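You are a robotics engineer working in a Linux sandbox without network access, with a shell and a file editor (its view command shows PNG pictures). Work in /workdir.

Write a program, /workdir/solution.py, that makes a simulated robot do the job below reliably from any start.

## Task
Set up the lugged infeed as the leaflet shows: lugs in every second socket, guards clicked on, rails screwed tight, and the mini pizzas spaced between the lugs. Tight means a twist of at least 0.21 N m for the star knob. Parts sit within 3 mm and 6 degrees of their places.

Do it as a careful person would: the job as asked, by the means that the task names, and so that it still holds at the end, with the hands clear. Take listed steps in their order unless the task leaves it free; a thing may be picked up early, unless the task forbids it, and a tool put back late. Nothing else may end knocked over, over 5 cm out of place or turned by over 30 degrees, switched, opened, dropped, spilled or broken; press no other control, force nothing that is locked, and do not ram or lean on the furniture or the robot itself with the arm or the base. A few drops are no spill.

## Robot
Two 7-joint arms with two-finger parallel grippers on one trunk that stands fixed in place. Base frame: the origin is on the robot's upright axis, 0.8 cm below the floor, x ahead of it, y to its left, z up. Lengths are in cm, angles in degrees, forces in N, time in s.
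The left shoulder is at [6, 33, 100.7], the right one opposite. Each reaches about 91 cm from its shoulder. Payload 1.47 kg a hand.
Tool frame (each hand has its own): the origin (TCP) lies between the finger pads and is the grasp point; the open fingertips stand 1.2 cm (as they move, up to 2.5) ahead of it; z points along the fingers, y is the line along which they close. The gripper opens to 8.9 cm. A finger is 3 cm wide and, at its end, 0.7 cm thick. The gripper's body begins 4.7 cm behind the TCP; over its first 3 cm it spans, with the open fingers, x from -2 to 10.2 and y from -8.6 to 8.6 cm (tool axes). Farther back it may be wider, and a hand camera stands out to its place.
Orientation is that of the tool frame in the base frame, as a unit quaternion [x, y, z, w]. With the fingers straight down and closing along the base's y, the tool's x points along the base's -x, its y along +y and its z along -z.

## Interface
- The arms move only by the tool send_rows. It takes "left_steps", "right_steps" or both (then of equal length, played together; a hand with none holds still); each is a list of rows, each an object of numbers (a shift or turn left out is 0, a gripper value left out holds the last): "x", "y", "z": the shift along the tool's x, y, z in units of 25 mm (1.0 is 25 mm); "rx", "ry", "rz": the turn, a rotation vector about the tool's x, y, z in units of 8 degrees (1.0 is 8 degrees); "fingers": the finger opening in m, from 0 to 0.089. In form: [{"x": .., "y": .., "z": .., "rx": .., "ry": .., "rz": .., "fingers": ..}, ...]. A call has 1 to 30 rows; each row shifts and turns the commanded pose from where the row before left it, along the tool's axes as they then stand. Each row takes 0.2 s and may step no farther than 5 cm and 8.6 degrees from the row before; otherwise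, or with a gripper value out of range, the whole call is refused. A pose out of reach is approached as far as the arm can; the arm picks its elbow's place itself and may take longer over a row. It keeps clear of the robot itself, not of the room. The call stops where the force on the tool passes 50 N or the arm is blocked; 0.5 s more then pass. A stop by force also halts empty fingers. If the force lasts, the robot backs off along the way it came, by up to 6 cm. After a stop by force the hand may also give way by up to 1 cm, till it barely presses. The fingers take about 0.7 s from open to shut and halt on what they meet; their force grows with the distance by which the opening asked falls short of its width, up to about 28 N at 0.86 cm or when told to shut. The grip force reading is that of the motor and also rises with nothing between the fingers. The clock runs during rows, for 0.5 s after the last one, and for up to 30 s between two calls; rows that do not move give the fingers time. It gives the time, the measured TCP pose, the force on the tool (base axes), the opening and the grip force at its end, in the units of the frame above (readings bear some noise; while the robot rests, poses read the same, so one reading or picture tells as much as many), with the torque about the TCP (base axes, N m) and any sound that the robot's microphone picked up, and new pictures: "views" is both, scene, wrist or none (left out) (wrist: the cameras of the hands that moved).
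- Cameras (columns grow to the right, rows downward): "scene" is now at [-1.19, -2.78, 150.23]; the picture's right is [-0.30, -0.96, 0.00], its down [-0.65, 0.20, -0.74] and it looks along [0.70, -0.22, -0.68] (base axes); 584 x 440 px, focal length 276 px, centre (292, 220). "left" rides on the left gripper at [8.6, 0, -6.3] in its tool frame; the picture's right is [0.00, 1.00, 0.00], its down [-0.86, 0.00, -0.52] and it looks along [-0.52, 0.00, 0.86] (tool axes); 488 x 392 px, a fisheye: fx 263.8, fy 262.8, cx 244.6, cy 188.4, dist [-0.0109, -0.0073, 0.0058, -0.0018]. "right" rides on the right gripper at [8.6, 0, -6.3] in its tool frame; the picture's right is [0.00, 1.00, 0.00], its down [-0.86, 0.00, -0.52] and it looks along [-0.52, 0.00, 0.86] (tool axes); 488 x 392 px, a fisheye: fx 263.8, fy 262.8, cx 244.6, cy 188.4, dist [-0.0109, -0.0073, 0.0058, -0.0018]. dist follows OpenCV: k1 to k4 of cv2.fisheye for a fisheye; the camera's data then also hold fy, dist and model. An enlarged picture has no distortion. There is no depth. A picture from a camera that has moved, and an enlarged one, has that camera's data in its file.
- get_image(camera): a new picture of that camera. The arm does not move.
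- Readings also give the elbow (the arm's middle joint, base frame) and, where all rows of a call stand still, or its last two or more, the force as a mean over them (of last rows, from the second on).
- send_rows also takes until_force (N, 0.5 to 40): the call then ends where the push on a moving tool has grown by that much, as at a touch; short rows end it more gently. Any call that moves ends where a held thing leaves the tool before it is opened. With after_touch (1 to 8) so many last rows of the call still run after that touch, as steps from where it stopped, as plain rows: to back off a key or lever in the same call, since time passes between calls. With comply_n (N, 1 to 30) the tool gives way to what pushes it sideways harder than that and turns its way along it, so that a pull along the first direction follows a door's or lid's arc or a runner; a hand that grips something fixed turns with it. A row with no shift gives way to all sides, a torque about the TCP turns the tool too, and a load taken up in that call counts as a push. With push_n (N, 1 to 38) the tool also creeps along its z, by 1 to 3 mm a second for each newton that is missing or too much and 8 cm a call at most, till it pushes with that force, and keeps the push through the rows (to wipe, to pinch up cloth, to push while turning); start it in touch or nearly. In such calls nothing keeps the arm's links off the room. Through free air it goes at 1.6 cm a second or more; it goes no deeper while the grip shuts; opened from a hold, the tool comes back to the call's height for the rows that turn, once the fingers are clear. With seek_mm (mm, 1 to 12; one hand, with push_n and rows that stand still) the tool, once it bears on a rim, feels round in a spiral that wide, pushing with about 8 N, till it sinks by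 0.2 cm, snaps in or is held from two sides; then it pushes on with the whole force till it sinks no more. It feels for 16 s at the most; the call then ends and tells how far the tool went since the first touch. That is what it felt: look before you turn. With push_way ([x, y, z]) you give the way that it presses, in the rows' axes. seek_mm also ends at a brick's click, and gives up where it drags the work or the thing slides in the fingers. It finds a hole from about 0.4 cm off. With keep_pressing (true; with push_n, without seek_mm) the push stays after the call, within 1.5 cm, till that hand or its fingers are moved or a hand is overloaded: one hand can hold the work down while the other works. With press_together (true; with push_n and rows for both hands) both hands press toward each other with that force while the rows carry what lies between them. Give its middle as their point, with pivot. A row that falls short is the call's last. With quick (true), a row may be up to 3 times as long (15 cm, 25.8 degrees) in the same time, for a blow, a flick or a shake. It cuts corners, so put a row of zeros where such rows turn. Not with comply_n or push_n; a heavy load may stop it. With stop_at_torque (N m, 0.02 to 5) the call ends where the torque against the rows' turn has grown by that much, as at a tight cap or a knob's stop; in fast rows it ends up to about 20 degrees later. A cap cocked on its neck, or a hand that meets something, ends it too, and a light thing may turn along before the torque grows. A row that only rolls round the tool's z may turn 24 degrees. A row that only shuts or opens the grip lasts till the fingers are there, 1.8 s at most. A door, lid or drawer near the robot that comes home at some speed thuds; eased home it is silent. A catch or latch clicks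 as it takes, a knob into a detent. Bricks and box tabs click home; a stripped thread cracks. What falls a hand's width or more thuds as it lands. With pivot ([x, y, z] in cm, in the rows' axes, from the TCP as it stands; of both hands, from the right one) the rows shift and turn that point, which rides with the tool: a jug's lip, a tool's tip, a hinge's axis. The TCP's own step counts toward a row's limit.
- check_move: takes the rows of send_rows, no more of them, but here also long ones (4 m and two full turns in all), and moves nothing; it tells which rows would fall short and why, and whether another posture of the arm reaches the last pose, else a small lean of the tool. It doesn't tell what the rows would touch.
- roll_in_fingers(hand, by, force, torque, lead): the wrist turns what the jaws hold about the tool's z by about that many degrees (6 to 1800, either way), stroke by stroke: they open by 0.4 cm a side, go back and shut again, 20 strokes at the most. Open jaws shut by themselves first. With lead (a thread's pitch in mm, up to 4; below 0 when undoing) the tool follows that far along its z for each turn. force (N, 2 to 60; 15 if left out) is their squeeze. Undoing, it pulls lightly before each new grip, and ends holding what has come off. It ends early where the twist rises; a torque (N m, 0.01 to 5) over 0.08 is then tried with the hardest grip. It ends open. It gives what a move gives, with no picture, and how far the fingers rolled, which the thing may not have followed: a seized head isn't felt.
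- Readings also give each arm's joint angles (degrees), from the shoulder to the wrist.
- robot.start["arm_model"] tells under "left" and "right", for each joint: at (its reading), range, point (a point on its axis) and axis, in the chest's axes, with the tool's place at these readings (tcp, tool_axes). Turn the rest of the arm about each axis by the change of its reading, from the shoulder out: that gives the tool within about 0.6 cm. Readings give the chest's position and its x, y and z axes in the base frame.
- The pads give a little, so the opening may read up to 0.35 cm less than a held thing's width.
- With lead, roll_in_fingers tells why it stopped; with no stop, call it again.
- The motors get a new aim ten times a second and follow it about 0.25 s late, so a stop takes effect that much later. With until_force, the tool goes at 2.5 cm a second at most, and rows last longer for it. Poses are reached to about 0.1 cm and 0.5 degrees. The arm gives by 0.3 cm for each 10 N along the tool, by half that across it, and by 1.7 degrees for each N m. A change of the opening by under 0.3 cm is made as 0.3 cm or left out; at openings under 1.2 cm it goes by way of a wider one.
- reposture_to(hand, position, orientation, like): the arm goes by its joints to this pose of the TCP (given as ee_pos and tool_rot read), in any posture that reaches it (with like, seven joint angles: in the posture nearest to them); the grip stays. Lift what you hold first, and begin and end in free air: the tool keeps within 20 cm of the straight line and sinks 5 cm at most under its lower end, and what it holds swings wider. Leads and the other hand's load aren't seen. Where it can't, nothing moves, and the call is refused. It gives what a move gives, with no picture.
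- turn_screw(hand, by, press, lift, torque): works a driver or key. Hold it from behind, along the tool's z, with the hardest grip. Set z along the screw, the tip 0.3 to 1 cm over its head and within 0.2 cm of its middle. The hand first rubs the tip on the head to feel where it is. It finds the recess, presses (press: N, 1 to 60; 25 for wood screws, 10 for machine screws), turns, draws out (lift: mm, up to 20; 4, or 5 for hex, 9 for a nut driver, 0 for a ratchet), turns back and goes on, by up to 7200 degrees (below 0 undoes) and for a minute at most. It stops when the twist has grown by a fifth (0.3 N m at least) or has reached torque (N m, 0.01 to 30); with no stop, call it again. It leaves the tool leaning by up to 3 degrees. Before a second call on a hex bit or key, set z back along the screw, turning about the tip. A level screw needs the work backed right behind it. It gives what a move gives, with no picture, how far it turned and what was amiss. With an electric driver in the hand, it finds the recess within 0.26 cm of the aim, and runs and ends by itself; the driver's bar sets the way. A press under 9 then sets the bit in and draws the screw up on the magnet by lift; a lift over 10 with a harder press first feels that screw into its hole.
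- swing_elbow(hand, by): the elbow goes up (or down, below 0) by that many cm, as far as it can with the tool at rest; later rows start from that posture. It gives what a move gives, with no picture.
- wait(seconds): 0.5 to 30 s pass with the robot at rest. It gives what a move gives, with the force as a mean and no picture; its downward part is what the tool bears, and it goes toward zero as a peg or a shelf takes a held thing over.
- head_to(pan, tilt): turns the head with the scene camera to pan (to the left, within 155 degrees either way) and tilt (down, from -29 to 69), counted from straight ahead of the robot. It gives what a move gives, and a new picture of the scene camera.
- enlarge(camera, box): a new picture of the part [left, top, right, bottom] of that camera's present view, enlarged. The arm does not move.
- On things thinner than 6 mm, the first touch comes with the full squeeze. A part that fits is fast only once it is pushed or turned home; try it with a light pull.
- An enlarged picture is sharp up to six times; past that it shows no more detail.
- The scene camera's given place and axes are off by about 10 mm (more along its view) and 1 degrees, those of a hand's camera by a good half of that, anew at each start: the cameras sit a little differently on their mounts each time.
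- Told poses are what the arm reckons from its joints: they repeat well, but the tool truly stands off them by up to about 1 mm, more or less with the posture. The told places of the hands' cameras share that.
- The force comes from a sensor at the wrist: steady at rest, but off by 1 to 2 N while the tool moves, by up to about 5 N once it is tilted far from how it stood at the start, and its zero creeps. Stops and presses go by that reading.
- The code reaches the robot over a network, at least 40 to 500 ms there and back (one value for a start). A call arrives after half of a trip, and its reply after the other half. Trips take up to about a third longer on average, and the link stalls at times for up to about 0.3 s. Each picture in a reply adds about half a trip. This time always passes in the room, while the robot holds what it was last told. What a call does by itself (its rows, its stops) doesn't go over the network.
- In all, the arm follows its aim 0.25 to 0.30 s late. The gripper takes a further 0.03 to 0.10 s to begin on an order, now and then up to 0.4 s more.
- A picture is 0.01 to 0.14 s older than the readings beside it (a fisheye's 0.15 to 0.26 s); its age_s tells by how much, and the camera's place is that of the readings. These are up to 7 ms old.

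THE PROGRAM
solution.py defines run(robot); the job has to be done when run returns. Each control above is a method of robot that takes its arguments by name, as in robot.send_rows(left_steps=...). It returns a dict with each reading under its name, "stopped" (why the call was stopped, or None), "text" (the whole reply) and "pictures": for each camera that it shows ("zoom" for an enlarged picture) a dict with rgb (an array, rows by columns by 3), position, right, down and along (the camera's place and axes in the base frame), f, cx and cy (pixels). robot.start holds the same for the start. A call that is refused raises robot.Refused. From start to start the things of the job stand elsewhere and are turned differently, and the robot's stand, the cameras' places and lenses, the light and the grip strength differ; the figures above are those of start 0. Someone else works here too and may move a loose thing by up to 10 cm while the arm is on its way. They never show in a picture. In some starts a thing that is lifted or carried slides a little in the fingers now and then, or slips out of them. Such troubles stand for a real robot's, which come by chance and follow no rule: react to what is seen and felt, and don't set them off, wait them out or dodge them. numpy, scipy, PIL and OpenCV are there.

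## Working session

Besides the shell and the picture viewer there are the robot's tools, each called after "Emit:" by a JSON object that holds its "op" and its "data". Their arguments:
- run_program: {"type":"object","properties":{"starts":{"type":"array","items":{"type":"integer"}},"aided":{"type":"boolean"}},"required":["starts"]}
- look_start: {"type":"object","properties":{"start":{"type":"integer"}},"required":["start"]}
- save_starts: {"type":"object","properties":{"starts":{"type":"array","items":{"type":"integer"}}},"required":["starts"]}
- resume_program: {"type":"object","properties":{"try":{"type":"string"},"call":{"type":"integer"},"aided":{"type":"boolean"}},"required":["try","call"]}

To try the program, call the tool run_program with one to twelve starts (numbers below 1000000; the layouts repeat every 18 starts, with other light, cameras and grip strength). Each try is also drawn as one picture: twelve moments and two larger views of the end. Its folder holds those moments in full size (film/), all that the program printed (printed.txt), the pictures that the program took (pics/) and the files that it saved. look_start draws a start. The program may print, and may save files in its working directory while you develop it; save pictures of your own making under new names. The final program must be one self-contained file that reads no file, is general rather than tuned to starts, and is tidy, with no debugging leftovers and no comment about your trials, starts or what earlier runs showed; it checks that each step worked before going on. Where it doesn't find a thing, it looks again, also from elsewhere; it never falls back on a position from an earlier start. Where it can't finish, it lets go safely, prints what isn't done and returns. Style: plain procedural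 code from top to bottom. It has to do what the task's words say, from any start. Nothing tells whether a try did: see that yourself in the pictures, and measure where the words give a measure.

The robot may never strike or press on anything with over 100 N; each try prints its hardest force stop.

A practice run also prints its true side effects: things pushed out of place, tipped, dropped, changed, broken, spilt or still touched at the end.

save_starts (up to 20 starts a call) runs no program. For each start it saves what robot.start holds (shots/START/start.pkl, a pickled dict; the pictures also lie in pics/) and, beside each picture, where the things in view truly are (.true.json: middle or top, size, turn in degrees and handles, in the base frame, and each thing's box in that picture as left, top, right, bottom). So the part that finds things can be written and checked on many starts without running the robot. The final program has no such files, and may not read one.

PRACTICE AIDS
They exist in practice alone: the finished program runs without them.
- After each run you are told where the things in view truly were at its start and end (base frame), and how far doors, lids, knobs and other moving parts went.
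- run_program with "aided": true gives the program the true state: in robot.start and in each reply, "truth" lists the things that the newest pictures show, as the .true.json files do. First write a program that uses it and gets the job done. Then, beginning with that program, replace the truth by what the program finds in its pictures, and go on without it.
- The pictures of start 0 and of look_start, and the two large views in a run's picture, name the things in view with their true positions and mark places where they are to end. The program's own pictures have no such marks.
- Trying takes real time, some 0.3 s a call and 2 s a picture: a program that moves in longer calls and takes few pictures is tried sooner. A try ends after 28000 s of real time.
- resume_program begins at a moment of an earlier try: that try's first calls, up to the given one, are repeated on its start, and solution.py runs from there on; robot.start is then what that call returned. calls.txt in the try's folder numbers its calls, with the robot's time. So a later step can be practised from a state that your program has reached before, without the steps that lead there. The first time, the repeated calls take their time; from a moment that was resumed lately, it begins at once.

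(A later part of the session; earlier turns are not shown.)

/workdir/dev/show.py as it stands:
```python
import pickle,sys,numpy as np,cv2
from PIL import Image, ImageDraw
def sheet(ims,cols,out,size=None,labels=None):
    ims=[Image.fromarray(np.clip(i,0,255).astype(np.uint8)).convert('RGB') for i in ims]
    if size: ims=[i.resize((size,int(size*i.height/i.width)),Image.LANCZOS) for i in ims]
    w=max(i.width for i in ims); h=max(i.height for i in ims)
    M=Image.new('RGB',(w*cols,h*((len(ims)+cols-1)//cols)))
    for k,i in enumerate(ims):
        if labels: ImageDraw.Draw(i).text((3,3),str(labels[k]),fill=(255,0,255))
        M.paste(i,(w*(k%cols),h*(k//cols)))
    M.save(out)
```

```bash
cd /workdir && dev/L 022_start2 1108 1215 230; cat dev/t_v.py dev/env.py; ls runs/022_start2 | head -30
```

```text
1108 1914 inspect . left knob(-15.00,-6.55,0.72 y170.2 t0.0) -> None 
1108 1914 q 0.99
1108 1914 now knob(-14.96,-6.59,0.72 y-178.3 t0.0)
1108 1914 true [-14.96 6.51 2.25] -62.2 0
1108 1914 fit -> knob(-15.00,-6.55,0.72 y0.0 t0.0) 
1108 1914 > fit . pizza (-20.00,0.00,0.30 y0.0 t0.0) pepperoni 
1108 1914 route . pizza(41.93,-9.33,-3.90 y-137.3 t0.0) (-20.00,0.00,0.30 y0.0 t0.0) 0 -> leg[right c48 grasp(0.00,0.00,2.50 y-150.0 t180.0) end(0.00,0.00,0.30 y-120.0 t0.0) False ] 
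1108 1914 > pick . right pizza(41.93,-9.33,-3.90 y-137.3 t0.0) grasp(0.00,0.00,2.50 y-150.0 t180.0) 
1115 1928 inspect . right pizza(41.93,-9.33,-3.90 y-137.3 t0.0) -> None 
1115 1928 q 0.95
1115 1928 now pizza(41.96,-9.26,-3.90 y-146.3 t0.0)
1115 1928 true [42.06 -9.3 -3.06] -3.2 0
1119 1935 close_on right 4.65 4.65 -> None at(41.98,-9.25,-1.33 y63.8 t179.9) F[-0.53 -0.47 1. ] T[-0.02 -0.07 -0.01] w4.85 g3.9 J[ -9 34 -1 106 1 41 12]
1119 1935 pick -> (-0.03,0.00,2.57 y-149.9 t179.9) 
1119 1935 > put right pizza(41.96,-9.26,-3.90 y-146.3 t0.0) (-0.03,0.00,2.57 y-149.9 t179.9) leg[right c48 grasp(0.00,0.00,2.50 y-150.0 t180.0) end(0.00,0.00,0.30 y-120.0 t0.0) False ] 
1125 1947 lower right (68.55,-0.29,80.73 y3.2 t180.0) 3 0.10 -> -0.02 at(0.04,0.05,2.85 y90.1 t179.9) F[-0.48 0.43 0.8 ] T[-0.01 -0.01 -0.02] w4.8 g3.5 J[24 61 8 50 -7 69 27]
1127 1950 let_go right 5.90 -> None at(0.03,-0.02,6.75 y90.1 t179.8) F[-0.61 -0.17 -1. ] T[-0.01 -0.09 -0.01] w5.88 g0.0 J[24 59 8 47 -7 74 27]
1128 1950 inspect . right pizza(0.00,0.00,0.30 y-120.0 t0.0) -> None 
1128 1950 q 0.88
1128 1950 now pizza(0.01,0.04,0.30 y-129.8 t0.0)
1128 1950 true [0.12 0.07 1.14] 22.8 0
1128 1950 route . pizza(0.01,0.04,0.30 y-129.8 t0.0) (-20.00,0.00,0.30 y0.0 t0.0) 0 -> leg[left c114 grasp(0.61,0.61,2.90 y-135.0 t158.0) end(-20.00,0.00,0.30 y-135.0 t0.0) True 0] 
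1128 1950 > pick . left pizza(0.01,0.04,0.30 y-129.8 t0.0) grasp(0.61,0.61,2.90 y-135.0 t158.0) 
1135 1965 inspect . left pizza(0.01,0.04,0.30 y-129.8 t0.0) -> None 
1135 1965 q 1.0
1135 1965 now pizza(-0.01,0.02,0.30 y-149.2 t0.0)
1135 1965 true [0.01 0.07 1.25] 22.8 0
1137 1970 PRINT Trying again, since the fingers met something.
1139 1973 let_go left 7.73 -> None at(-0.73,-2.77,8.11 y75.8 t158.0) F[-1.8 -0. -0.7] T[ 0.03 -0.28 -0.14] w7.72 g0.0 J[ 31 34 -1 95 -13 30 29]
1145 1983 look_down . -0.01 0.02 -> (.,(68.52,-0.29,77.86 y-86.8 t0.0)) 
1145 1983 note_parts . . (68.52,-0.29,77.86 y-86.8 t0.0) -> None 
1156 1996 best_posture list3 (68.52,-0.29,77.86 y-86.8 t0.0) pizza(0.00,0.08,0.30 y142.6 t0.0)?0.78 -> (0.91,(68.64,-0.22,78.16 y46.9 t9.1),pizza) 
1156 1996 examine . pizza(0.00,0.08,0.30 y142.6 t0.0)?0.78 -> None 
1156 1996 now pizza(-0.06,0.12,0.29 y133.7 t9.1)
1156 1996 true [0.12 0.07 1.14] 22.8 0
1156 1996 route . pizza(-0.06,0.12,0.29 y133.7 t9.1) (-20.00,0.00,0.30 y0.0 t0.0) 1 -> leg[right cinf grasp(0.00,0.00,2.50 y0.0 t180.0) end(-20.00,0.00,0.30 y0.0 t0.0) True 0] 
1156 1996 route . pizza(42.90,6.77,-3.90 y86.1 t0.0) (-20.00,0.00,0.30 y0.0 t0.0) 1 -> leg[right c76 grasp(-0.13,-0.07,2.76 y30.0 t168.0) end(-10.00,0.00,0.30 y60.0 t0.0) False ] 
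1156 1996 > pick . right pizza(42.90,6.77,-3.90 y86.1 t0.0) grasp(-0.13,-0.07,2.76 y30.0 t168.0) 
1161 2011 inspect . right pizza(42.90,6.77,-3.90 y86.1 t0.0) -> None 
1161 2011 q 0.99
1161 2011 now pizza(42.85,6.66,-3.90 y80.7 t0.0)
1161 2011 true [42.96 6.68 -3.06] 196.8 0
1164 2018 close_on right 4.65 4.65 -> None at(42.90,6.51,-1.02 y110.9 t167.9) F[-0.3 0.02 0.6 ] T[ 0.02 -0.06 0. ] w4.8 g3.2 J[-11 57 2 66 7 47 -38]
1164 2018 pick -> (-0.45,0.00,2.85 y30.8 t167.9) 
1164 2018 > put right pizza(42.85,6.66,-3.90 y80.7 t0.0) (-0.45,0.00,2.85 y30.8 t167.9) leg[right c76 grasp(-0.13,-0.07,2.76 y30.0 t168.0) end(-10.00,0.00,0.30 y60.0 t0.0) False ] 
1170 2031 lower right (67.81,9.69,81.04 y3.2 t168.0) 3 0.10 -> 0.06 at(-10.00,-0.10,3.24 y90.2 t168.1) F[-0.32 -0.38 -0.1 ] T[-0. -0.04 0. ] w4.75 g3.3 J[38 64 -4 47 -3 59 35]
1172 2034 let_go right 5.90 -> None at(-9.99,-0.92,7.19 y90.2 t167.9) F[-0.4 -0.08 -0.9 ] T[-0. -0.05 0. ] w5.85 g0.1 J[39 59 -4 50 -3 61 35]
1173 2034 inspect . right pizza(-10.00,0.00,0.30 y60.0 t0.0) -> None 
1173 2034 q 0.98
1173 2034 now pizza(-10.02,0.07,0.30 y37.6 t0.0)
1173 2034 true [-9.99 0.14 1.14] 171.8 0
1173 2034 route . pizza(-10.02,0.07,0.30 y37.6 t0.0) (-20.00,0.00,0.30 y0.0 t0.0) 1 -> leg[right cinf grasp(0.00,0.00,2.50 y0.0 t180.0) end(-20.00,0.00,0.30 y0.0 t0.0) True 0] 
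1173 2034 route . pizza(49.99,-9.81,-3.90 y-141.4 t0.0) (-20.00,0.00,0.30 y0.0 t0.0) 1 -> leg[right c92 grasp(0.00,0.00,2.50 y-150.0 t180.0) end(10.00,0.00,0.30 y-120.0 t0.0) False ] 
1173 2034 > pick . right pizza(49.99,-9.81,-3.90 y-141.4 t0.0) grasp(0.00,0.00,2.50 y-150.0 t180.0) 
1178 2045 inspect . right pizza(49.99,-9.81,-3.90 y-141.4 t0.0) -> None 
1178 2045 q 0.96
1178 2045 now pizza(49.94,-9.75,-3.90 y-162.4 t0.0)
1178 2045 true [50.04 -9.75 -3.06] 96.8 0
1181 2050 close_on right 4.65 4.65 -> None at(49.97,-9.71,-1.30 y47.7 t179.6) F[-0.51 -0.17 0.8 ] T[-0.05 -0.03 0. ] w4.8 g4.1 J[-14 37 -4 100 4 44 19]
1181 2050 pick -> (-0.02,0.00,2.60 y-149.9 t179.6) 
1181 2050 > put right pizza(49.94,-9.75,-3.90 y-162.4 t0.0) (-0.02,0.00,2.60 y-149.9 t179.6) leg[right c92 grasp(0.00,0.00,2.50 y-150.0 t180.0) end(10.00,0.00,0.30 y-120.0 t0.0) False ] 
1187 2063 lower right (69.11,-10.27,80.76 y3.2 t180.0) 3 0.10 -> -0.01 at(9.96,0.08,2.89 y90.1 t179.9) F[-0.52 -0.37 0.8 ] T[-0.02 -0.07 0. ] w4.8 g3.5 J[15 51 8 69 -7 61 20]
1189 2066 let_go right 5.90 -> None at(9.97,0.07,6.79 y90.1 t179.9) F[-0.5 0.03 -0.8 ] T[-0.04 -0.07 0. ] w5.88 g0.1 J[15 48 8 67 -6 66 20]
1190 2066 inspect . right pizza(10.00,0.00,0.30 y-120.0 t0.0) -> None 
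1190 2066 q 0.85
1190 2066 now pizza(9.96,0.05,0.30 y-129.6 t0.0)
1190 2066 true [10.04 0.11 1.14] 138.8 0
1190 2066 route . pizza(9.96,0.05,0.30 y-129.6 t0.0) (-20.00,0.00,0.30 y0.0 t0.0) 1 -> leg[right c145 grasp(0.73,0.73,2.95 y-135.0 t142.0) end(-20.00,0.00,0.30 y-135.0 t0.0) True 0] 
1190 2066 > pick . right pizza(9.96,0.05,0.30 y-129.6 t0.0) grasp(0.73,0.73,2.95 y-135.0 t142.0) 
1195 2073 inspect . right pizza(9.96,0.05,0.30 y-129.6 t0.0) -> None 
1195 2073 q 0.97
1195 2073 now pizza(9.93,0.07,0.30 y-168.0 t0.0)
1195 2073 true [10.04 0.11 1.14] 138.8 0
1197 2078 PRINT Trying again, since the fingers met something.
1199 2080 let_go right 7.67 -> None at(7.13,-4.33,8.64 y56.9 t141.8) F[-0.52 -0.37 -1.2 ] T[ 0.11 -0.11 -0.01] w7.67 g0.1 J[ 75 42 -52 106 -6 28 72]
1203 2085 look_down . 9.93 0.07 -> (.,(68.52,-0.29,77.86 y-86.8 t0.0)) 
1203 2085 note_parts . . (68.52,-0.29,77.86 y-86.8 t0.0) -> None 
1214 2098 best_posture list3 (68.52,-0.29,77.86 y-86.8 t0.0) pizza(9.90,0.10,0.30 y-170.9 t0.0)?0.79 -> (0.92,(69.20,-10.30,78.20 y95.2 t8.4),pizza) 
1214 2098 examine . pizza(9.90,0.10,0.30 y-170.9 t0.0)?0.79 -> None 
1214 2098 now pizza(10.04,0.12,0.33 y-178.1 t8.4)
1214 2098 true [10.04 0.11 1.14] 138.8 0
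1214 2098 route . pizza(10.04,0.12,0.33 y-178.1 t8.4) (-20.00,0.00,0.30 y0.0 t0.0) 2 -> leg[right cinf grasp(0.00,0.00,2.50 y0.0 t180.0) end(-20.00,0.00,0.30 y0.0 t0.0) True 0] 
exec(open('/workdir/dev/env.py').read())
run=sys.argv[1]; V=views(run); ims=[]
for n in map(int,sys.argv[2:]):
    k=min(V,key=lambda k:abs(k-n)); v=view_of(V[k]); im=np.clip(v.rgb,0,255).astype(np.uint8).copy()
    cv2.putText(im,str(k),(5,20),0,.7,(255,0,255),2); ims.append(cv2.resize(im,(488,392)) if im.shape[1]!=488 and im.shape[0]!=im.shape[1] else cv2.resize(im,(392,392)) if im.shape[0]==im.shape[1] else im)
sheet(ims,'/workdir/dev/o.png',3) if 0 else None
W=max(i.shape[1] for i in ims); ims=[np.pad(i,((0,0),(0,W-i.shape[1]),(0,0))) for i in ims]
while len(ims)%3: ims.append(ims[0]*0)
cv2.imwrite('/workdir/dev/o.png',np.vstack([np.hstack(ims[i:i+3]) for i in range(0,len(ims),3)])[...,::-1])
import sys,glob,pickle,time,json
sys.path.insert(0,'/workdir/dev')
for _f in sorted(glob.glob('/workdir/src/[a-y]_*.py')): exec(compile(open(_f).read(),_f,'exec'))
from show import sheet
np.set_printoptions(suppress=True,precision=2,linewidth=200)
def fake(d,mount=None):
    return SimpleNamespace(gain=np.ones(3),mount=np.eye(4) if mount is None else mount,camera=d['camera'],opening=d['opening'],name=d['hand'])
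def views(run):
    f=open(f'/workdir/runs/{run}/views.pkl','rb'); V={}
    while True:
        try: d=pickle.load(f)
        except EOFError: return V
        V[d['n']]=d
def view_of(d):
    pic=dict(d['pic'],rgb=cv2.imdecode(d['pic']['rgb'],1))
    return hand_view(SimpleNamespace(gain=d['gain'],mount=d['mount'],camera=d['camera'],opening=d['opening']),pic)
def inspections(run,name):
    import re
    L=open(f'/workdir/runs/{run}/log.txt').read().splitlines()
    for i,l in enumerate(L):
        m=re.search(r'inspect \w+ '+name+r'\((\S+),(\S+),(\S+) y(\S+)',l)
        if m:
            t=re.search(r'true \[(.*)\]',L[i+3]) if i+3<len(L) else None
            yield int(l[:4]),upright([float(m[k]) for k in (1,2,3)],float(m[4])),(np.array(t[1].split(),float) if t else None)
def drawn(v,kind,pose,col=(255,0,255)):
    im=np.clip(v.rgb,0,255).astype(np.uint8).copy(); im[v.hidden]=im[v.hidden]//2+np.uint8([0,40,40])
    cv2.drawContours(im,cv2.findContours(np.uint8(silhouette(v,kind.solids,pose)),cv2.RETR_LIST,cv2.CHAIN_APPROX_NONE)[0],-1,col,1); return im
def true_bed(V):
    b=V[max(V)]['bed']; P={}
    for d in V.values():
        for t in d['truth'] or []:
            l=apply(inv(b),t['centre'])
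            if 'lug' in t['name'] and abs(l[1])<.5 and abs(l[2]-.9)<.4 and abs(l[0])<26: P[round(l[0]/5)*5]=t['centre']
    u=np.array(list(P)); A=np.linalg.lstsq(np.c_[np.ones(len(u)),u],np.array(list(P.values())),rcond=None)[0]
    return upright(A[0],bearing(A[1]))
calls.txt
film
film.png
job100.pkl
job1108.pkl
job1128.pkl
job1145.pkl
job1156.pkl
job117.pkl
job1173.pkl
job1190.pkl
job1203.pkl
job1214.pkl
job1228.pkl
job1240.pkl
job1252.pkl
job1267.pkl
job1281.pkl
job1311.pkl
job1323.pkl
job1338.pkl
job1353.pkl
job136.pkl
job1367.pkl
job1382.pkl
job157.pkl
job176.pkl
job194.pkl
job211.pkl
job237.pkl
```

```bash
cd /workdir && dev/L 022_start6 684 712 200 | head -20; dev/L 022_start6 813 900 200 | head -50; dev/L 022_start9 438 445 200;  dev/L 022_start9 661 667 200; python3 dev/t_v.py 022_start6 688 817 823 1073 1080 1090
```

```text
 684 1073 inspect . right knob(15.00,6.55,0.72 y-176.4 t0.0) -> None 
 684 1073 q 0.98
 684 1073 now knob(15.03,6.42,0.72 y-169.1 t0.0)
 684 1073 true [ -4.73 -15.83 -3.35] -66.4 0
 684 1073 fit -> knob(15.00,6.55,0.72 y0.0 t0.0) 
 684 1073 > fit . knob (15.00,-6.55,0.72 y0.0 t0.0) 
 684 1073 route . knob(25.34,-14.36,-4.70 y57.9 t0.0) (15.00,-6.55,0.72 y0.0 t0.0) 0 -> leg[right c12 grasp(0.00,0.00,3.81 y0.0 t180.0) end(15.00,-6.55,0.72 y180.0 t0.0) True 240] 
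 684 1073 > pick . right knob(25.34,-14.36,-4.70 y57.9 t0.0) grasp(0.00,0.00,3.81 y0.0 t180.0) 
 688 1079 PRINT Trying again, since the knob is not where it was.
 690 1081 let_go right 5.55 -> None at(25.31,-14.35,7.11 y58.2 t179.9) F[ 0.65 0.65 -0.9 ] T[-0.07 0.13 0.03] w5.57 g0.0 J[ 1 15 -2 118 1 47 26]
 694 1085 look_down . 25.34 -14.36 -> (.,(68.75,-7.30,78.15 y-85.6 t0.0)) 
 694 1085 note_parts . . (68.75,-7.30,78.15 y-85.6 t0.0) -> None 
 703 1098 best_posture list3 (68.75,-7.30,78.15 y-85.6 t0.0) knob(33.46,-14.18,-4.70 y62.2 t0.0)?1.00 -> (1.00,(57.11,-41.77,73.49 y-24.0 t1.3),knob) 
 703 1098 examine . knob(33.46,-14.18,-4.70 y62.2 t0.0)?1.00 -> None 
 703 1098 now knob(33.48,-14.25,-4.67 y61.6 t1.3)
 703 1098 true [ -4.73 -15.83 -3.35] -66.4 0
 703 1098 route . knob(33.48,-14.25,-4.67 y61.6 t1.3) (15.00,-6.55,0.72 y0.0 t0.0) 1 -> leg[right c12 grasp(0.00,0.00,3.81 y0.0 t180.0) end(15.00,-6.55,0.72 y180.0 t0.0) True 240] 
 703 1098 > pick . right knob(33.48,-14.25,-4.67 y61.6 t1.3) grasp(0.00,0.00,3.81 y0.0 t180.0) 
 708 1115 inspect . right knob(33.48,-14.25,-4.67 y61.6 t1.3) -> None 
 708 1115 q 0.98
 813 1277 inspect . right knob(15.00,-6.55,0.72 y165.4 t0.0) -> None 
 813 1277 q 0.99
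 813 1277 now knob(14.95,-6.57,0.72 y166.7 t0.0)
 813 1277 true [ -4.73 -15.83 -3.35] -66.4 0
 813 1277 fit -> knob(15.00,-6.55,0.72 y0.0 t0.0) 
 813 1277 > fit . knob (-15.00,6.55,0.72 y0.0 t0.0) 
 813 1277 route . knob(-11.31,-10.08,-4.70 y124.3 t0.0) (-15.00,6.55,0.72 y0.0 t0.0) 0 -> leg[right c124 grasp(-0.52,0.30,3.81 y-30.0 t180.0) end(0.00,-6.55,0.30 y120.0 t0.0) False ] 
 813 1277 > pick . right knob(-11.31,-10.08,-4.70 y124.3 t0.0) grasp(-0.52,0.30,3.81 y-30.0 t180.0) 
 817 1284 PRINT Trying again, since the knob is not where it was.
 819 1287 let_go right 5.55 -> None at(-11.26,-10.68,7.09 y94.2 t179.8) F[ 0.73 0.35 -1.5 ] T[-0.03 0.14 0.06] w5.57 g0.0 J[35 37 0 84 0 59 27]
 825 1296 look_down . -11.31 -10.08 -> (.,(68.69,-7.24,77.97 y-85.7 t0.0)) 
 825 1296 note_parts . . (68.69,-7.24,77.97 y-85.7 t0.0) -> None 
 834 1324 best_posture list3 (68.69,-7.24,77.97 y-85.7 t0.0) knob#5(-8.11,-7.63,0.30 y90.0 t0.0)?0.63 -> (0.54,(60.56,0.55,77.81 y5.2 t9.1),knob#5) 
 834 1324 examine . knob#5(-8.11,-7.63,0.30 y90.0 t0.0)?0.63 -> None 
 834 1324 now knob#5(-8.11,-7.63,0.30 y90.0 t0.0)?0.63
 834 1324 true [ -4.73 -15.83 -3.35] -66.4 0
 843 1343 best_posture list3 (68.69,-7.24,77.97 y-85.7 t0.0) knob#5(-11.94,-7.63,0.30 y90.9 t0.0)?0.59 -> (0.60,(60.31,3.73,76.79 y1.8 t12.8),knob#5) 
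 843 1343 examine . knob#5(-11.94,-7.63,0.30 y90.9 t0.0)?0.59 -> None 
 843 1343 now knob#5(-11.57,-7.52,-1.19 y87.5 t12.8)
 843 1343 true [ -4.73 -15.83 -3.35] -66.4 0
 852 1364 best_posture list3 (68.69,-7.24,77.97 y-85.7 t0.0) knob#5(-17.99,-7.66,0.30 y90.6 t0.0)?0.59 -> (0.59,(59.82,10.83,76.79 y7.7 t18.0),knob#5) 
 852 1364 examine . knob#5(-17.99,-7.66,0.30 y90.6 t0.0)?0.59 -> None 
 852 1364 now knob#5(-18.69,-7.48,-1.18 y93.3 t18.0)
 852 1364 true [ -4.73 -15.83 -3.35] -66.4 0
 866 1391 best_posture list3 (68.75,-7.30,78.15 y-85.6 t0.0) knob#5(-2.65,-7.65,0.30 y90.7 t0.0)?0.59 -> (0.40,(61.00,-5.27,77.78 y4.7 t10.2),knob#5) 
 866 1391 examine . knob#5(-2.65,-7.65,0.30 y90.7 t0.0)?0.59 -> None 
 866 1391 now knob#5(-2.65,-7.65,0.30 y90.7 t0.0)?0.59
 866 1391 true [ -4.73 -15.83 -3.35] -66.4 0
 866 1391 route . knob#5(-11.57,-7.52,-1.19 y87.5 t12.8) (-15.00,6.55,0.72 y0.0 t0.0) 1 -> leg[right cinf grasp(0.00,0.00,4.15 y0.0 t180.0) end(-21.00,-15.00,-4.70 y0.0 t0.0) False ] 
 866 1391 route . knob#5(-18.69,-7.48,-1.18 y93.3 t18.0) (-15.00,6.55,0.72 y0.0 t0.0) 1 -> leg[right cinf grasp(0.00,0.00,4.15 y0.0 t180.0) end(-21.00,-15.00,-4.70 y0.0 t0.0) False ] 
 866 1391 route . knob(-4.76,-15.64,-4.70 y84.3 t0.0) (-15.00,6.55,0.72 y0.0 t0.0) 1 -> leg[left c31 grasp(-0.10,0.17,4.07 y-60.0 t168.0) end(-15.00,6.55,0.72 y180.0 t0.0) True 120] 
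 866 1391 > pick . left knob(-4.76,-15.64,-4.70 y84.3 t0.0) grasp(-0.10,0.17,4.07 y-60.0 t168.0) 
 874 1417 inspect . left knob(-4.76,-15.64,-4.70 y84.3 t0.0) -> None 
 874 1417 q 0.95
 874 1417 now knob(-4.71,-15.74,-4.70 y84.6 t0.0)
 874 1417 true [ -4.64 -15.78 -3.17] -66.3 0
 877 1422 close_on left 3.08 0 -> None at(-4.96,-15.85,-0.60 y24.4 t168.1) F[-0.35 0.73 -0.3 ] T[-0.08 -0.05 -0.06] w3.07 g28.1 J[ 33 32 5 110 6 27 -30]
 877 1422 pick -> (-0.58,0.00,4.06 y-60.5 t168.1) 
 877 1422 > put left knob(-4.71,-15.74,-4.70 y84.6 t0.0) (-0.58,0.00,4.06 y-60.5 t168.1) leg[left c31 grasp(-0.10,0.17,4.07 y-60.0 t168.0) end(-15.00,6.55,0.72 y180.0 t0.0) True 120] 
 881 1430 > start_thread left (73.85,8.05,83.54 y34.3 t168.0) [74.09 8.21 78.69] 
 883 1433 lower left (73.85,8.05,83.54 y34.3 t168.0) 3 0.40 -> 0.11 at(-14.76,6.23,5.68 y119.7 t168.3) F[-0.74 -0.55 -3.8 ] T[ 0.11 -0.13 -0.06] w3.07 g27.7 J[ 33 58 -20 56 7 62 54]
 885 1437 twist left [74.09 8.21 78.69] -60 8 -> True at(-15.09,6.23,5.65 y59.6 t167.9) F[2.96 1.98 0.3 ] T[-0.02 -0.04 -0.05] w3.07 g28.4 J[21 50 -2 69 4 50 -8]
 887 1440 > screw_knob left leg[left c31 grasp(-0.10,0.17,4.07 y-60.0 t168.0) end(-15.00,6.55,0.72 y180.0 t0.0) True 120] 
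 888 1442 twist left [74.09 8.21 78.69] -59.06 23.90 stop_at_torque=0.12 -> True at(-15.25,6.48,5.63 y0.5 t167.8) F[5.48 4.8 0.5 ] T[ 0.07 0.12 -0.01] w3.07 g27.6 J[ 10 59 14 51 -1 66 -68]
 890 1448 twist left [74.09 8.21 78.69] 120.00 -> True at(-14.91,6.42,5.61 y121.0 t168.1) F[-0.84 -0.54 -0.7 ] T[ 0.09 -0.11 -0.07] w4.35 g0.0 J[ 32 58 -18 54 6 63 56]
 893 1451 close_on left 3.08 -> None at(-14.89,6.40,5.56 y119.9 t167.9) F[ 1.67 0.88 -1.1 ] T[ 0.07 -0.07 -0.04] w3.07 g27.0 J[ 32 57 -18 57 6 61 55]
 895 1456 twist left [74.09 8.21 78.69] -120.00 23.90 stop_at_torque=0.12 -> True at(-15.03,6.51,5.52 y-0.1 t167.7) F[3.97 2.11 1.3 ] T[-0.11 -0.17 -0.02] w3.07 g27.6 J[ 9 61 16 49 -2 67 -68]
 897 1460 twist left [74.09 8.21 78.69] 120.00 -> True at(-15.01,6.36,5.41 y120.0 t168.0) F[-0.92 -0.23 -0.7 ] T[ 0.07 -0.12 -0.06] w4.35 g0.0 J[ 32 57 -17 57 4 61 56]
 899 1463 close_on left 3.08 -> None at(-14.89,6.39,5.56 y119.8 t167.9) F[ 1. 1.33 -0.9 ] T[ 0.07 -0.13 -0.08] w3.07 g27.6 J[ 32 57 -16 57 4 61 55]
 438 811 survey_rail right rail(0.00,-3.75,0.30 y0.0 t0.0) -> None 
 438 811 q 0.99
 438 811 now rail(0.04,-3.78,0.30 y0.1 t0.0)
 438 811 true [-0.1 -5.67 1.11] -0.2 0
 438 811 > fit . knob (15.00,6.55,0.72 y0.0 t0.0) 
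 438 811 route . knob(1.52,-10.09,-4.70 y80.4 t0.0) (15.00,6.55,0.72 y0.0 t0.0) 0 -> leg[right c106 grasp(-0.58,-0.16,3.81 y15.0 t180.0) end(8.00,-6.55,0.30 y75.0 t0.0) False ] 
 438 811 > pick . right knob(1.52,-10.09,-4.70 y80.4 t0.0) grasp(-0.58,-0.16,3.81 y15.0 t180.0) 
 443 820 PRINT Trying again, since the knob is not where it was.
 445 823 let_go right 5.57 -> None at(1.56,-10.72,7.08 y95.4 t179.9) F[0.76 0.47 0. ] T[-0.1 0.11 0. ] w5.55 g0.0 J[ 35 26 -11 101 6 53 22]
 661 1314 inspect . right knob(15.00,6.55,0.72 y-146.4 t0.0) -> None 
 661 1314 q 0.98
 661 1314 now knob(15.06,6.44,0.72 y-143.8 t0.0)
 661 1314 true [-40.79 -14.63 -3.39] -57.2 0
 661 1314 fit -> knob(15.00,6.55,0.72 y0.0 t0.0) 
 661 1314 > fit . knob (15.00,-6.55,0.72 y0.0 t0.0) 
 661 1314 route . knob(9.74,-14.93,-4.70 y88.8 t0.0) (15.00,-6.55,0.72 y0.0 t0.0) 0 -> leg[right c12 grasp(0.00,0.00,3.81 y0.0 t180.0) end(15.00,-6.55,0.72 y-165.0 t0.0) True 240] 
 661 1314 > pick . right knob(9.74,-14.93,-4.70 y88.8 t0.0) grasp(0.00,0.00,3.81 y0.0 t180.0) 
 665 1321 PRINT Trying again, since the knob is not where it was.
 667 1324 let_go right 5.57 -> None at(9.77,-14.92,7.11 y89.0 t179.7) F[0.85 0.67 0.6 ] T[-0.11 0.12 0.02] w5.55 g0.1 J[ 19 12 1 120 0 47 26]
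```

View /workdir/dev/o.png

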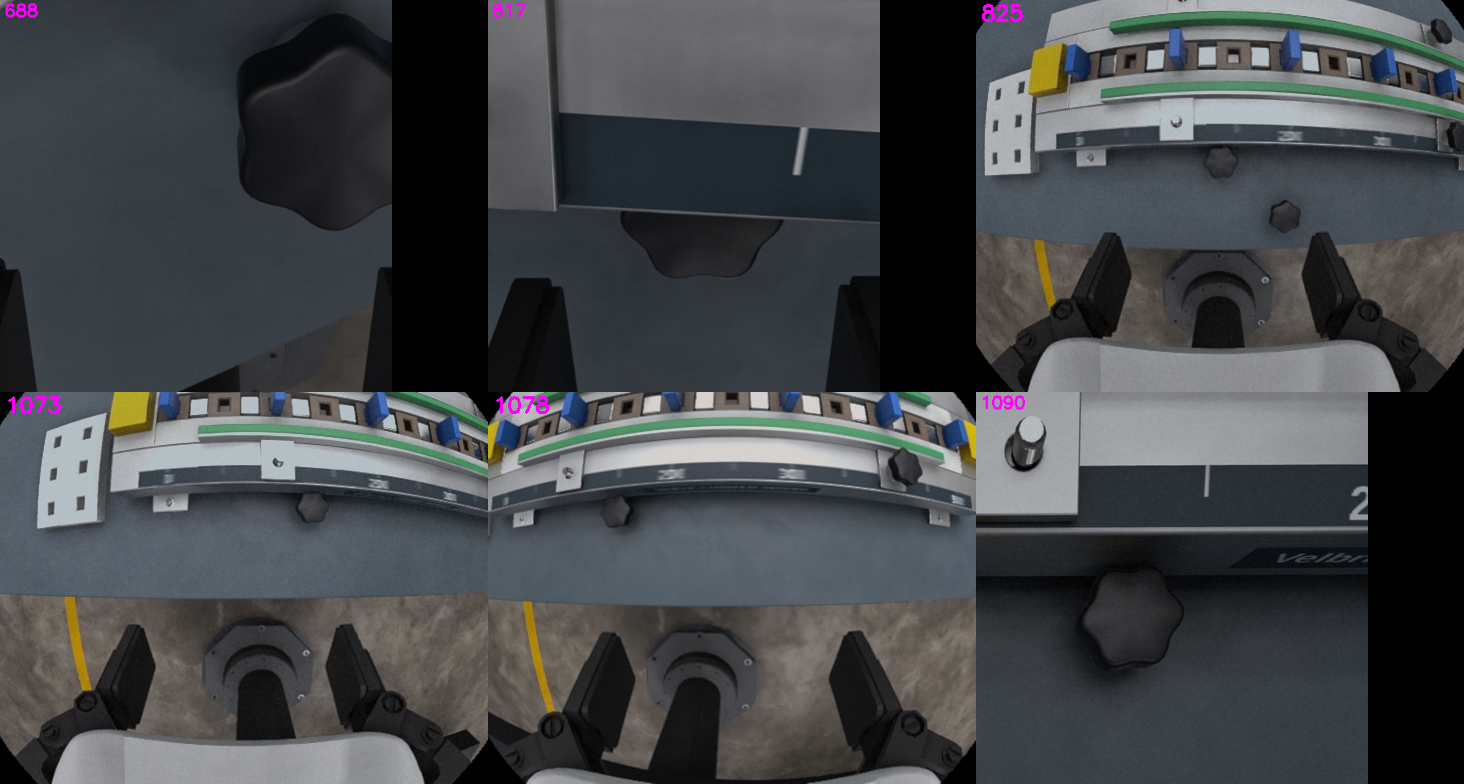

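```bash
cd /workdir && dev/L 022_start6 1069 1130 200 | grep -v "true\|note_parts" | head -30; echo; dev/L 022_start11 230 246 260; grep -n "^ *23[5-9]\|^ *240" runs/022_start11/log.txt | grep "travel\| go " | cut -c1-250; sed -n 236,241p runs/022_start11/calls.txt | cut -c1-300
```

```text
1069 1726 inspect . left knob(-15.00,6.55,0.72 y130.1 t0.0) -> None 
1069 1726 q 0.91
1069 1726 now knob(-14.99,6.45,0.72 y135.8 t0.0)
1069 1726 fit -> knob(-15.00,6.55,0.72 y0.0 t0.0) 
1069 1726 > fit . knob (-15.00,-6.55,0.72 y0.0 t0.0) 
1069 1726 route . knob#5(-11.57,-7.52,-1.19 y87.5 t12.8) (-15.00,-6.55,0.72 y0.0 t0.0) 0 -> leg[right cinf grasp(0.00,0.00,4.15 y0.0 t180.0) end(-21.00,-15.00,-4.70 y0.0 t0.0) False ] 
1069 1726 route . knob#5(-18.69,-7.48,-1.18 y93.3 t18.0) (-15.00,-6.55,0.72 y0.0 t0.0) 0 -> leg[right cinf grasp(0.00,0.00,4.15 y0.0 t180.0) end(-21.00,-15.00,-4.70 y0.0 t0.0) False ] 
1073 1732 look_down . -18 -14 -> (.,(68.69,-7.24,77.97 y-85.7 t0.0)) 
1078 1748 look_down . 0 -14 -> (.,(68.75,-7.30,78.15 y-85.6 t0.0)) 
1083 1765 look_down . -20 0 -> (.,(68.69,-7.24,77.97 y-85.7 t0.0)) 
1093 1782 best_posture list3 (68.69,-7.24,77.97 y-85.7 t0.0) knob#6(-10.93,-10.70,-4.70 y66.6 t0.0)?0.58 -> (0.87,(57.69,3.45,73.57 y-19.7 t7.4),knob) 
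1093 1782 examine . knob#6(-10.93,-10.70,-4.70 y66.6 t0.0)?0.58 -> None 
1093 1782 now knob(-11.48,-10.16,-4.41 y66.0 t7.4)
1093 1782 route . knob(-11.48,-10.16,-4.41 y66.0 t7.4) (-15.00,-6.55,0.72 y0.0 t0.0) 0 -> leg[right cinf grasp(0.00,0.00,3.81 y0.0 t180.0) end(-15.00,-6.55,0.72 y0.0 t0.0) True 0] 
1096 1794 look_down . -18 -14 -> (.,(68.69,-7.24,77.97 y-85.7 t0.0)) 
1105 1812 best_posture list3 (68.69,-7.24,77.97 y-85.7 t0.0) knob#5(-11.44,-10.69,-4.70 y-91.8 t0.0)?0.55 -> (0.90,(57.72,3.23,73.50 y-140.3 t1.4),knob) 
1105 1812 examine . knob#5(-11.44,-10.69,-4.70 y-91.8 t0.0)?0.55 -> None 
1105 1812 now knob(-11.27,-10.14,-4.48 y-54.6 t1.4)
1105 1812 route . knob(-11.27,-10.14,-4.48 y-54.6 t1.4) (-15.00,-6.55,0.72 y0.0 t0.0) 0 -> leg[right cinf grasp(0.00,0.00,3.81 y0.0 t180.0) end(-15.00,-6.55,0.72 y0.0 t0.0) True 0] 
1108 1824 look_down . -18 -14 -> (.,(68.69,-7.24,77.97 y-85.7 t0.0)) 
1113 1838 look_down . 0 -14 -> (.,(68.75,-7.30,78.15 y-85.6 t0.0)) 
1118 1852 look_down . -20 0 -> (.,(68.69,-7.24,77.97 y-85.7 t0.0)) 
1128 1870 best_posture list3 (68.69,-7.24,77.97 y-85.7 t0.0) knob#5(-11.03,-10.43,-4.70 y133.7 t0.0)?0.67 -> (0.90,(57.66,3.40,73.56 y40.2 t6.2),knob) 
1128 1870 examine . knob#5(-11.03,-10.43,-4.70 y133.7 t0.0)?0.67 -> None 
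1128 1870 now knob(-11.44,-10.19,-4.42 y125.9 t6.2)
1128 1870 route . knob(-11.44,-10.19,-4.42 y125.9 t6.2) (-15.00,-6.55,0.72 y0.0 t0.0) 0 -> leg[right cinf grasp(0.00,0.00,3.81 y0.0 t180.0) end(-15.00,-6.55,0.72 y0.0 t0.0) True 0] 

 230 348 inspect . left lug(-15.00,0.00,-1.40 y0.0 t0.0) -> None 
 230 348 q 1.0
 230 348 now lug(-15.07,0.05,-1.40 y-0.2 t0.0)
 230 348 true [-15.1 -0.03 0.73] -0.3 0
 230 348 fit -> lug(-15.00,0.00,-1.40 y0.0 t0.0) 
 230 348 > fit . lug (-25.00,0.00,-1.40 y0.0 t0.0) 
 230 348 route . lug(-41.94,-8.63,-4.10 y-177.3 t0.0) (-25.00,0.00,-1.40 y0.0 t0.0) 0 -> leg[left c17 grasp(0.00,0.00,5.09 y-90.0 t180.0) end(-25.00,0.00,-1.40 y180.0 t0.0) True 0] 
 230 348 > pick . left lug(-41.94,-8.63,-4.10 y-177.3 t0.0) grasp(0.00,0.00,5.09 y-90.0 t180.0) 
 234 354 inspect . left lug(-41.94,-8.63,-4.10 y-177.3 t0.0) -> None 
 234 354 q 1.0
 234 354 now lug(-41.99,-8.62,-4.10 y-179.7 t0.0)
 234 354 true [-41.98 -8.67 -1.97] 0.7 0
 237 358 close_on left 1.00 0 -> None at(-41.95,-8.63,0.99 y90.5 t179.8) F[-0.31 0.07 -0.3 ] T[-0.03 -0.05 0. ] w0.99 g27.4 J[ 6 30 0 108 0 43 2]
 237 358 pick -> (0.02,0.00,5.09 y-90.0 t179.8) 
 237 358 > put left lug(-41.99,-8.62,-4.10 y-179.7 t0.0) (0.02,0.00,5.09 y-90.0 t179.8) leg[left c17 grasp(0.00,0.00,5.09 y-90.0 t180.0) end(-25.00,0.00,-1.40 y180.0 t0.0) True 0] 
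 239 362 STOP stopped in row 6 (left hand): the held thing left the tool; the commanded pose is now the measured one
 240 363 HEARD ['heard: thud']
 240 363 PRINT Trying again, since the part is not in the fingers.
 242 365 let_go left 2.30 -> None at(-34.02,-4.55,13.20 y90.2 t179.7) F[-0.3 -0.02 -0.4 ] T[-0.02 -0.05 0.01] w2.28 g0.0 J[12 29 2 87 -1 64 10]
 246 369 look_down . -34.04 -4.63 -> (.,(66.48,-15.45,78.07 y-94.7 t0.0)) 
 246 369 note_parts . . (66.48,-15.45,78.07 y-94.7 t0.0) -> None 
236 357.2 s send_rows
237 358.4 s send_rows
238 360.0 s send_rows
239 361.7 s send_rows
240 362.8 s wait
241 364.0 s send_rows
```

View /workdir/runs/022_start11/film.png

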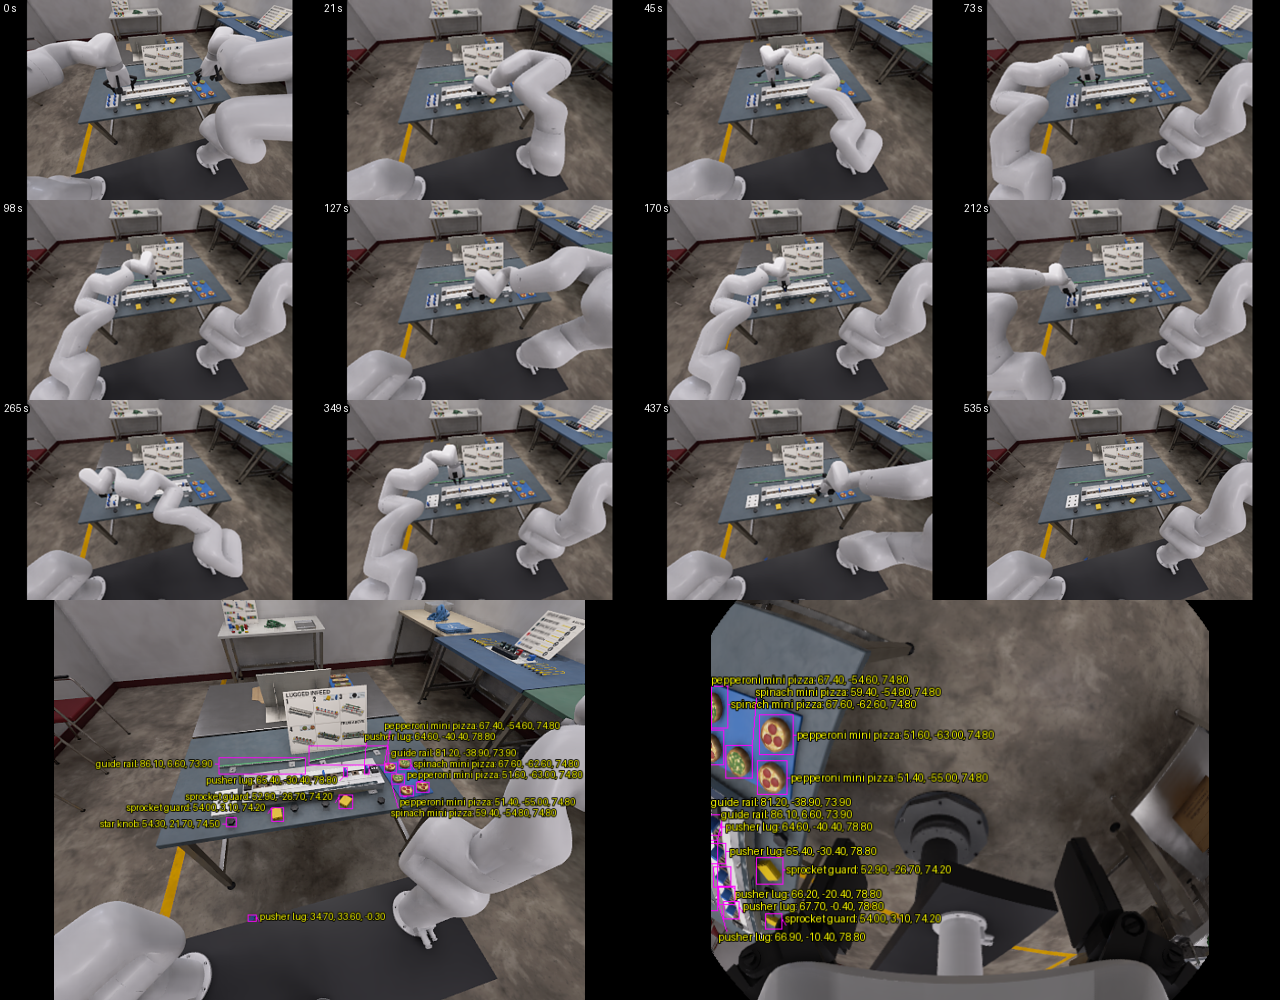

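```bash
cd /workdir && for d in runs/0{1[0-9],2[0-9]}_*; do [ -f $d/log.txt ] && grep -n "left the tool" $d/log.txt | while IFS=: read ln rest; do nxt=$(sed -n "$((ln)),$((ln+3))p" $d/log.txt | grep -c "not in the fingers\|slipped\|lost"); if [ $nxt -gt 0 ]; then echo "== $d"; head -$ln $d/log.txt | grep "> put\|> .*_rail" | tail -1 | sed 's/  */ /g' | cut -c1-110; sed -n "$((ln)),$((ln+14))p" $d/log.txt | grep "STOP\|HEARD\|let_go\|look_down\|true" | head -5 | sed 's/  */ /g' | cut -c1-110; fi; done; done; ls runs | wc -l
```

```text
== runs/015_start2
 131 200 > put left lug(-36.99,-3.98,-4.10 y180.0 t0.0) (-2.34,0.00,5.03 y-89.9 t150.2) leg[left c31 grasp(0.0
 132 205 STOP stopped in row 20 (left hand): the held thing left the tool; the commanded pose is now the measu
 135 209 let_go left 1.20 -> None at(14.29,-2.45,12.99 y90.1 t150.2) F[-0.09 0.11 0.6 ] T[-0.07 -0.01 -0.02] w
 144 220 true [-37.01 -8.54 -1.63] -0.1 0
== runs/015_start3
 361 553 > drag_rail left rleg[w left [-19, 0, 0] r28 end(-35.93,15.20,-4.70 y0.0 t0.0)] 
 362 556 STOP stopped in row 9 (left hand): the held thing left the tool; the commanded pose is now the measur
 365 559 let_go left 1.20 -> None at(-45.70,13.80,2.37 y3.7 t151.7) F[-0.84 -0.6 -0.2 ] T[ 0.09 -0.11 -0.07] w
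 372 568 true [-26.8 17.15 -3.85] 2.6 0
== runs/015_start3
 405 618 > drag_rail left rleg[w left [-10, 0, 0] r34 end(-33.54,15.20,-4.70 y0.0 t0.0)] 
 406 620 STOP stopped in row 5 (left hand): the held thing left the tool; the commanded pose is now the measur
 409 624 let_go left 1.20 -> None at(-38.93,14.81,2.24 y1.0 t147.9) F[-0.96 -0.41 -0.1 ] T[ 0.06 -0.12 -0.08] 
 416 632 true [-28.75 17.43 -3.85] 0.6 0
== runs/015_start3
 425 647 > drag_rail left rleg[w left [-10, 180, 0] r34 end(-36.76,15.20,-4.70 y0.0 t0.0)] 
 426 649 STOP stopped in row 5 (left hand): the held thing left the tool; the commanded pose is now the measur
 429 652 let_go left 1.20 -> None at(-40.30,15.03,1.97 y-179.4 t147.4) F[-0.97 -0.31 -0.6 ] T[ 0.07 -0.12 -0.0
 436 661 true [-29.97 17.59 -3.85] -0.4 0
== runs/018_start11
 874 1273 > put right knob(-8.34,-5.49,0.30 y-176.7 t0.0) (-1.77,0.00,4.05 y-116.7 t150.0) leg[right c74 grasp
 876 1278 STOP stopped in row 12 (right hand): the held thing left the tool; the commanded pose is now the mea
 879 1281 let_go right 2.30 -> None at(-10.88,-0.78,12.44 y120.6 t164.4) F[-0.35 -0.63 -0.5 ] T[ 0.12 -0.06 -0
 891 1300 let_go left 5.48 -> None at(-22.45,-0.18,12.46 y-22.2 t179.8) F[ 0.3 0.02 -0.4 ] T[-0.01 0.04 -0.02]
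== runs/018_start2
1030 1687 > put left knob(-35.75,-14.49,-4.31 y-27.6 t17.1) (-0.04,0.00,4.21 y0.0 t179.8) leg[left c19 grasp(0
1032 1691 STOP stopped in row 4 (left hand): the held thing left the tool; the commanded pose is now the measu
1033 1692 HEARD ['heard: thud, thud']
1035 1695 let_go left 2.30 -> None at(-34.01,-12.55,12.25 y-24.0 t165.2) F[-1.61 -0.11 -0.5 ] T[ 0.01 -0.24 0.
== runs/018_start9
 383 668 > seat_rail right rleg[w right 0 c0.0 r0 end(0.00,3.80,0.30 y180.0 t0.0)] 
 387 675 STOP stopped in row 1 (right hand): the held thing left the tool; the commanded pose is now the measu
 390 680 let_go right 2.30 -> None at(0.04,3.72,8.54 y-179.8 t179.7) F[ 0.61 -0.05 -0.3 ] T[-0.01 0.1 -0.02] w
 397 689 true [0.05 5.59 1.1 ] 179.8 0
== runs/022_start11
 237 358 > put left lug(-41.99,-8.62,-4.10 y-179.7 t0.0) (0.02,0.00,5.09 y-90.0 t179.8) leg[left c17 grasp(0.0
 239 362 STOP stopped in row 6 (left hand): the held thing left the tool; the commanded pose is now the measur
 240 363 HEARD ['heard: thud']
 242 365 let_go left 2.30 -> None at(-34.02,-4.55,13.20 y90.2 t179.7) F[-0.3 -0.02 -0.4 ] T[-0.02 -0.05 0.01] 
 246 369 look_down . -34.04 -4.63 -> (.,(66.48,-15.45,78.07 y-94.7 t0.0)) 
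 249 373 look_down . -39 -4 -> (.,(66.48,-15.45,78.07 y-94.7 t0.0)) 
== runs/022_start2
 202 354 > put left lug(-41.96,-4.04,-4.10 y1.1 t0.0) (0.00,0.00,5.04 y90.0 t179.8) leg[left c1 grasp(0.00,0.0
 204 359 STOP stopped in row 12 (left hand): the held thing left the tool; the commanded pose is now the measu
 207 363 let_go left 2.30 -> None at(-15.15,-0.04,12.94 y90.4 t180.0) F[ 0.07 -0.5 0.7 ] T[0.08 0.01 0. ] w2.2
 211 368 look_down . -15.12 -0.03 -> (.,(68.53,-0.39,77.75 y-86.8 t0.0)) 
44
```

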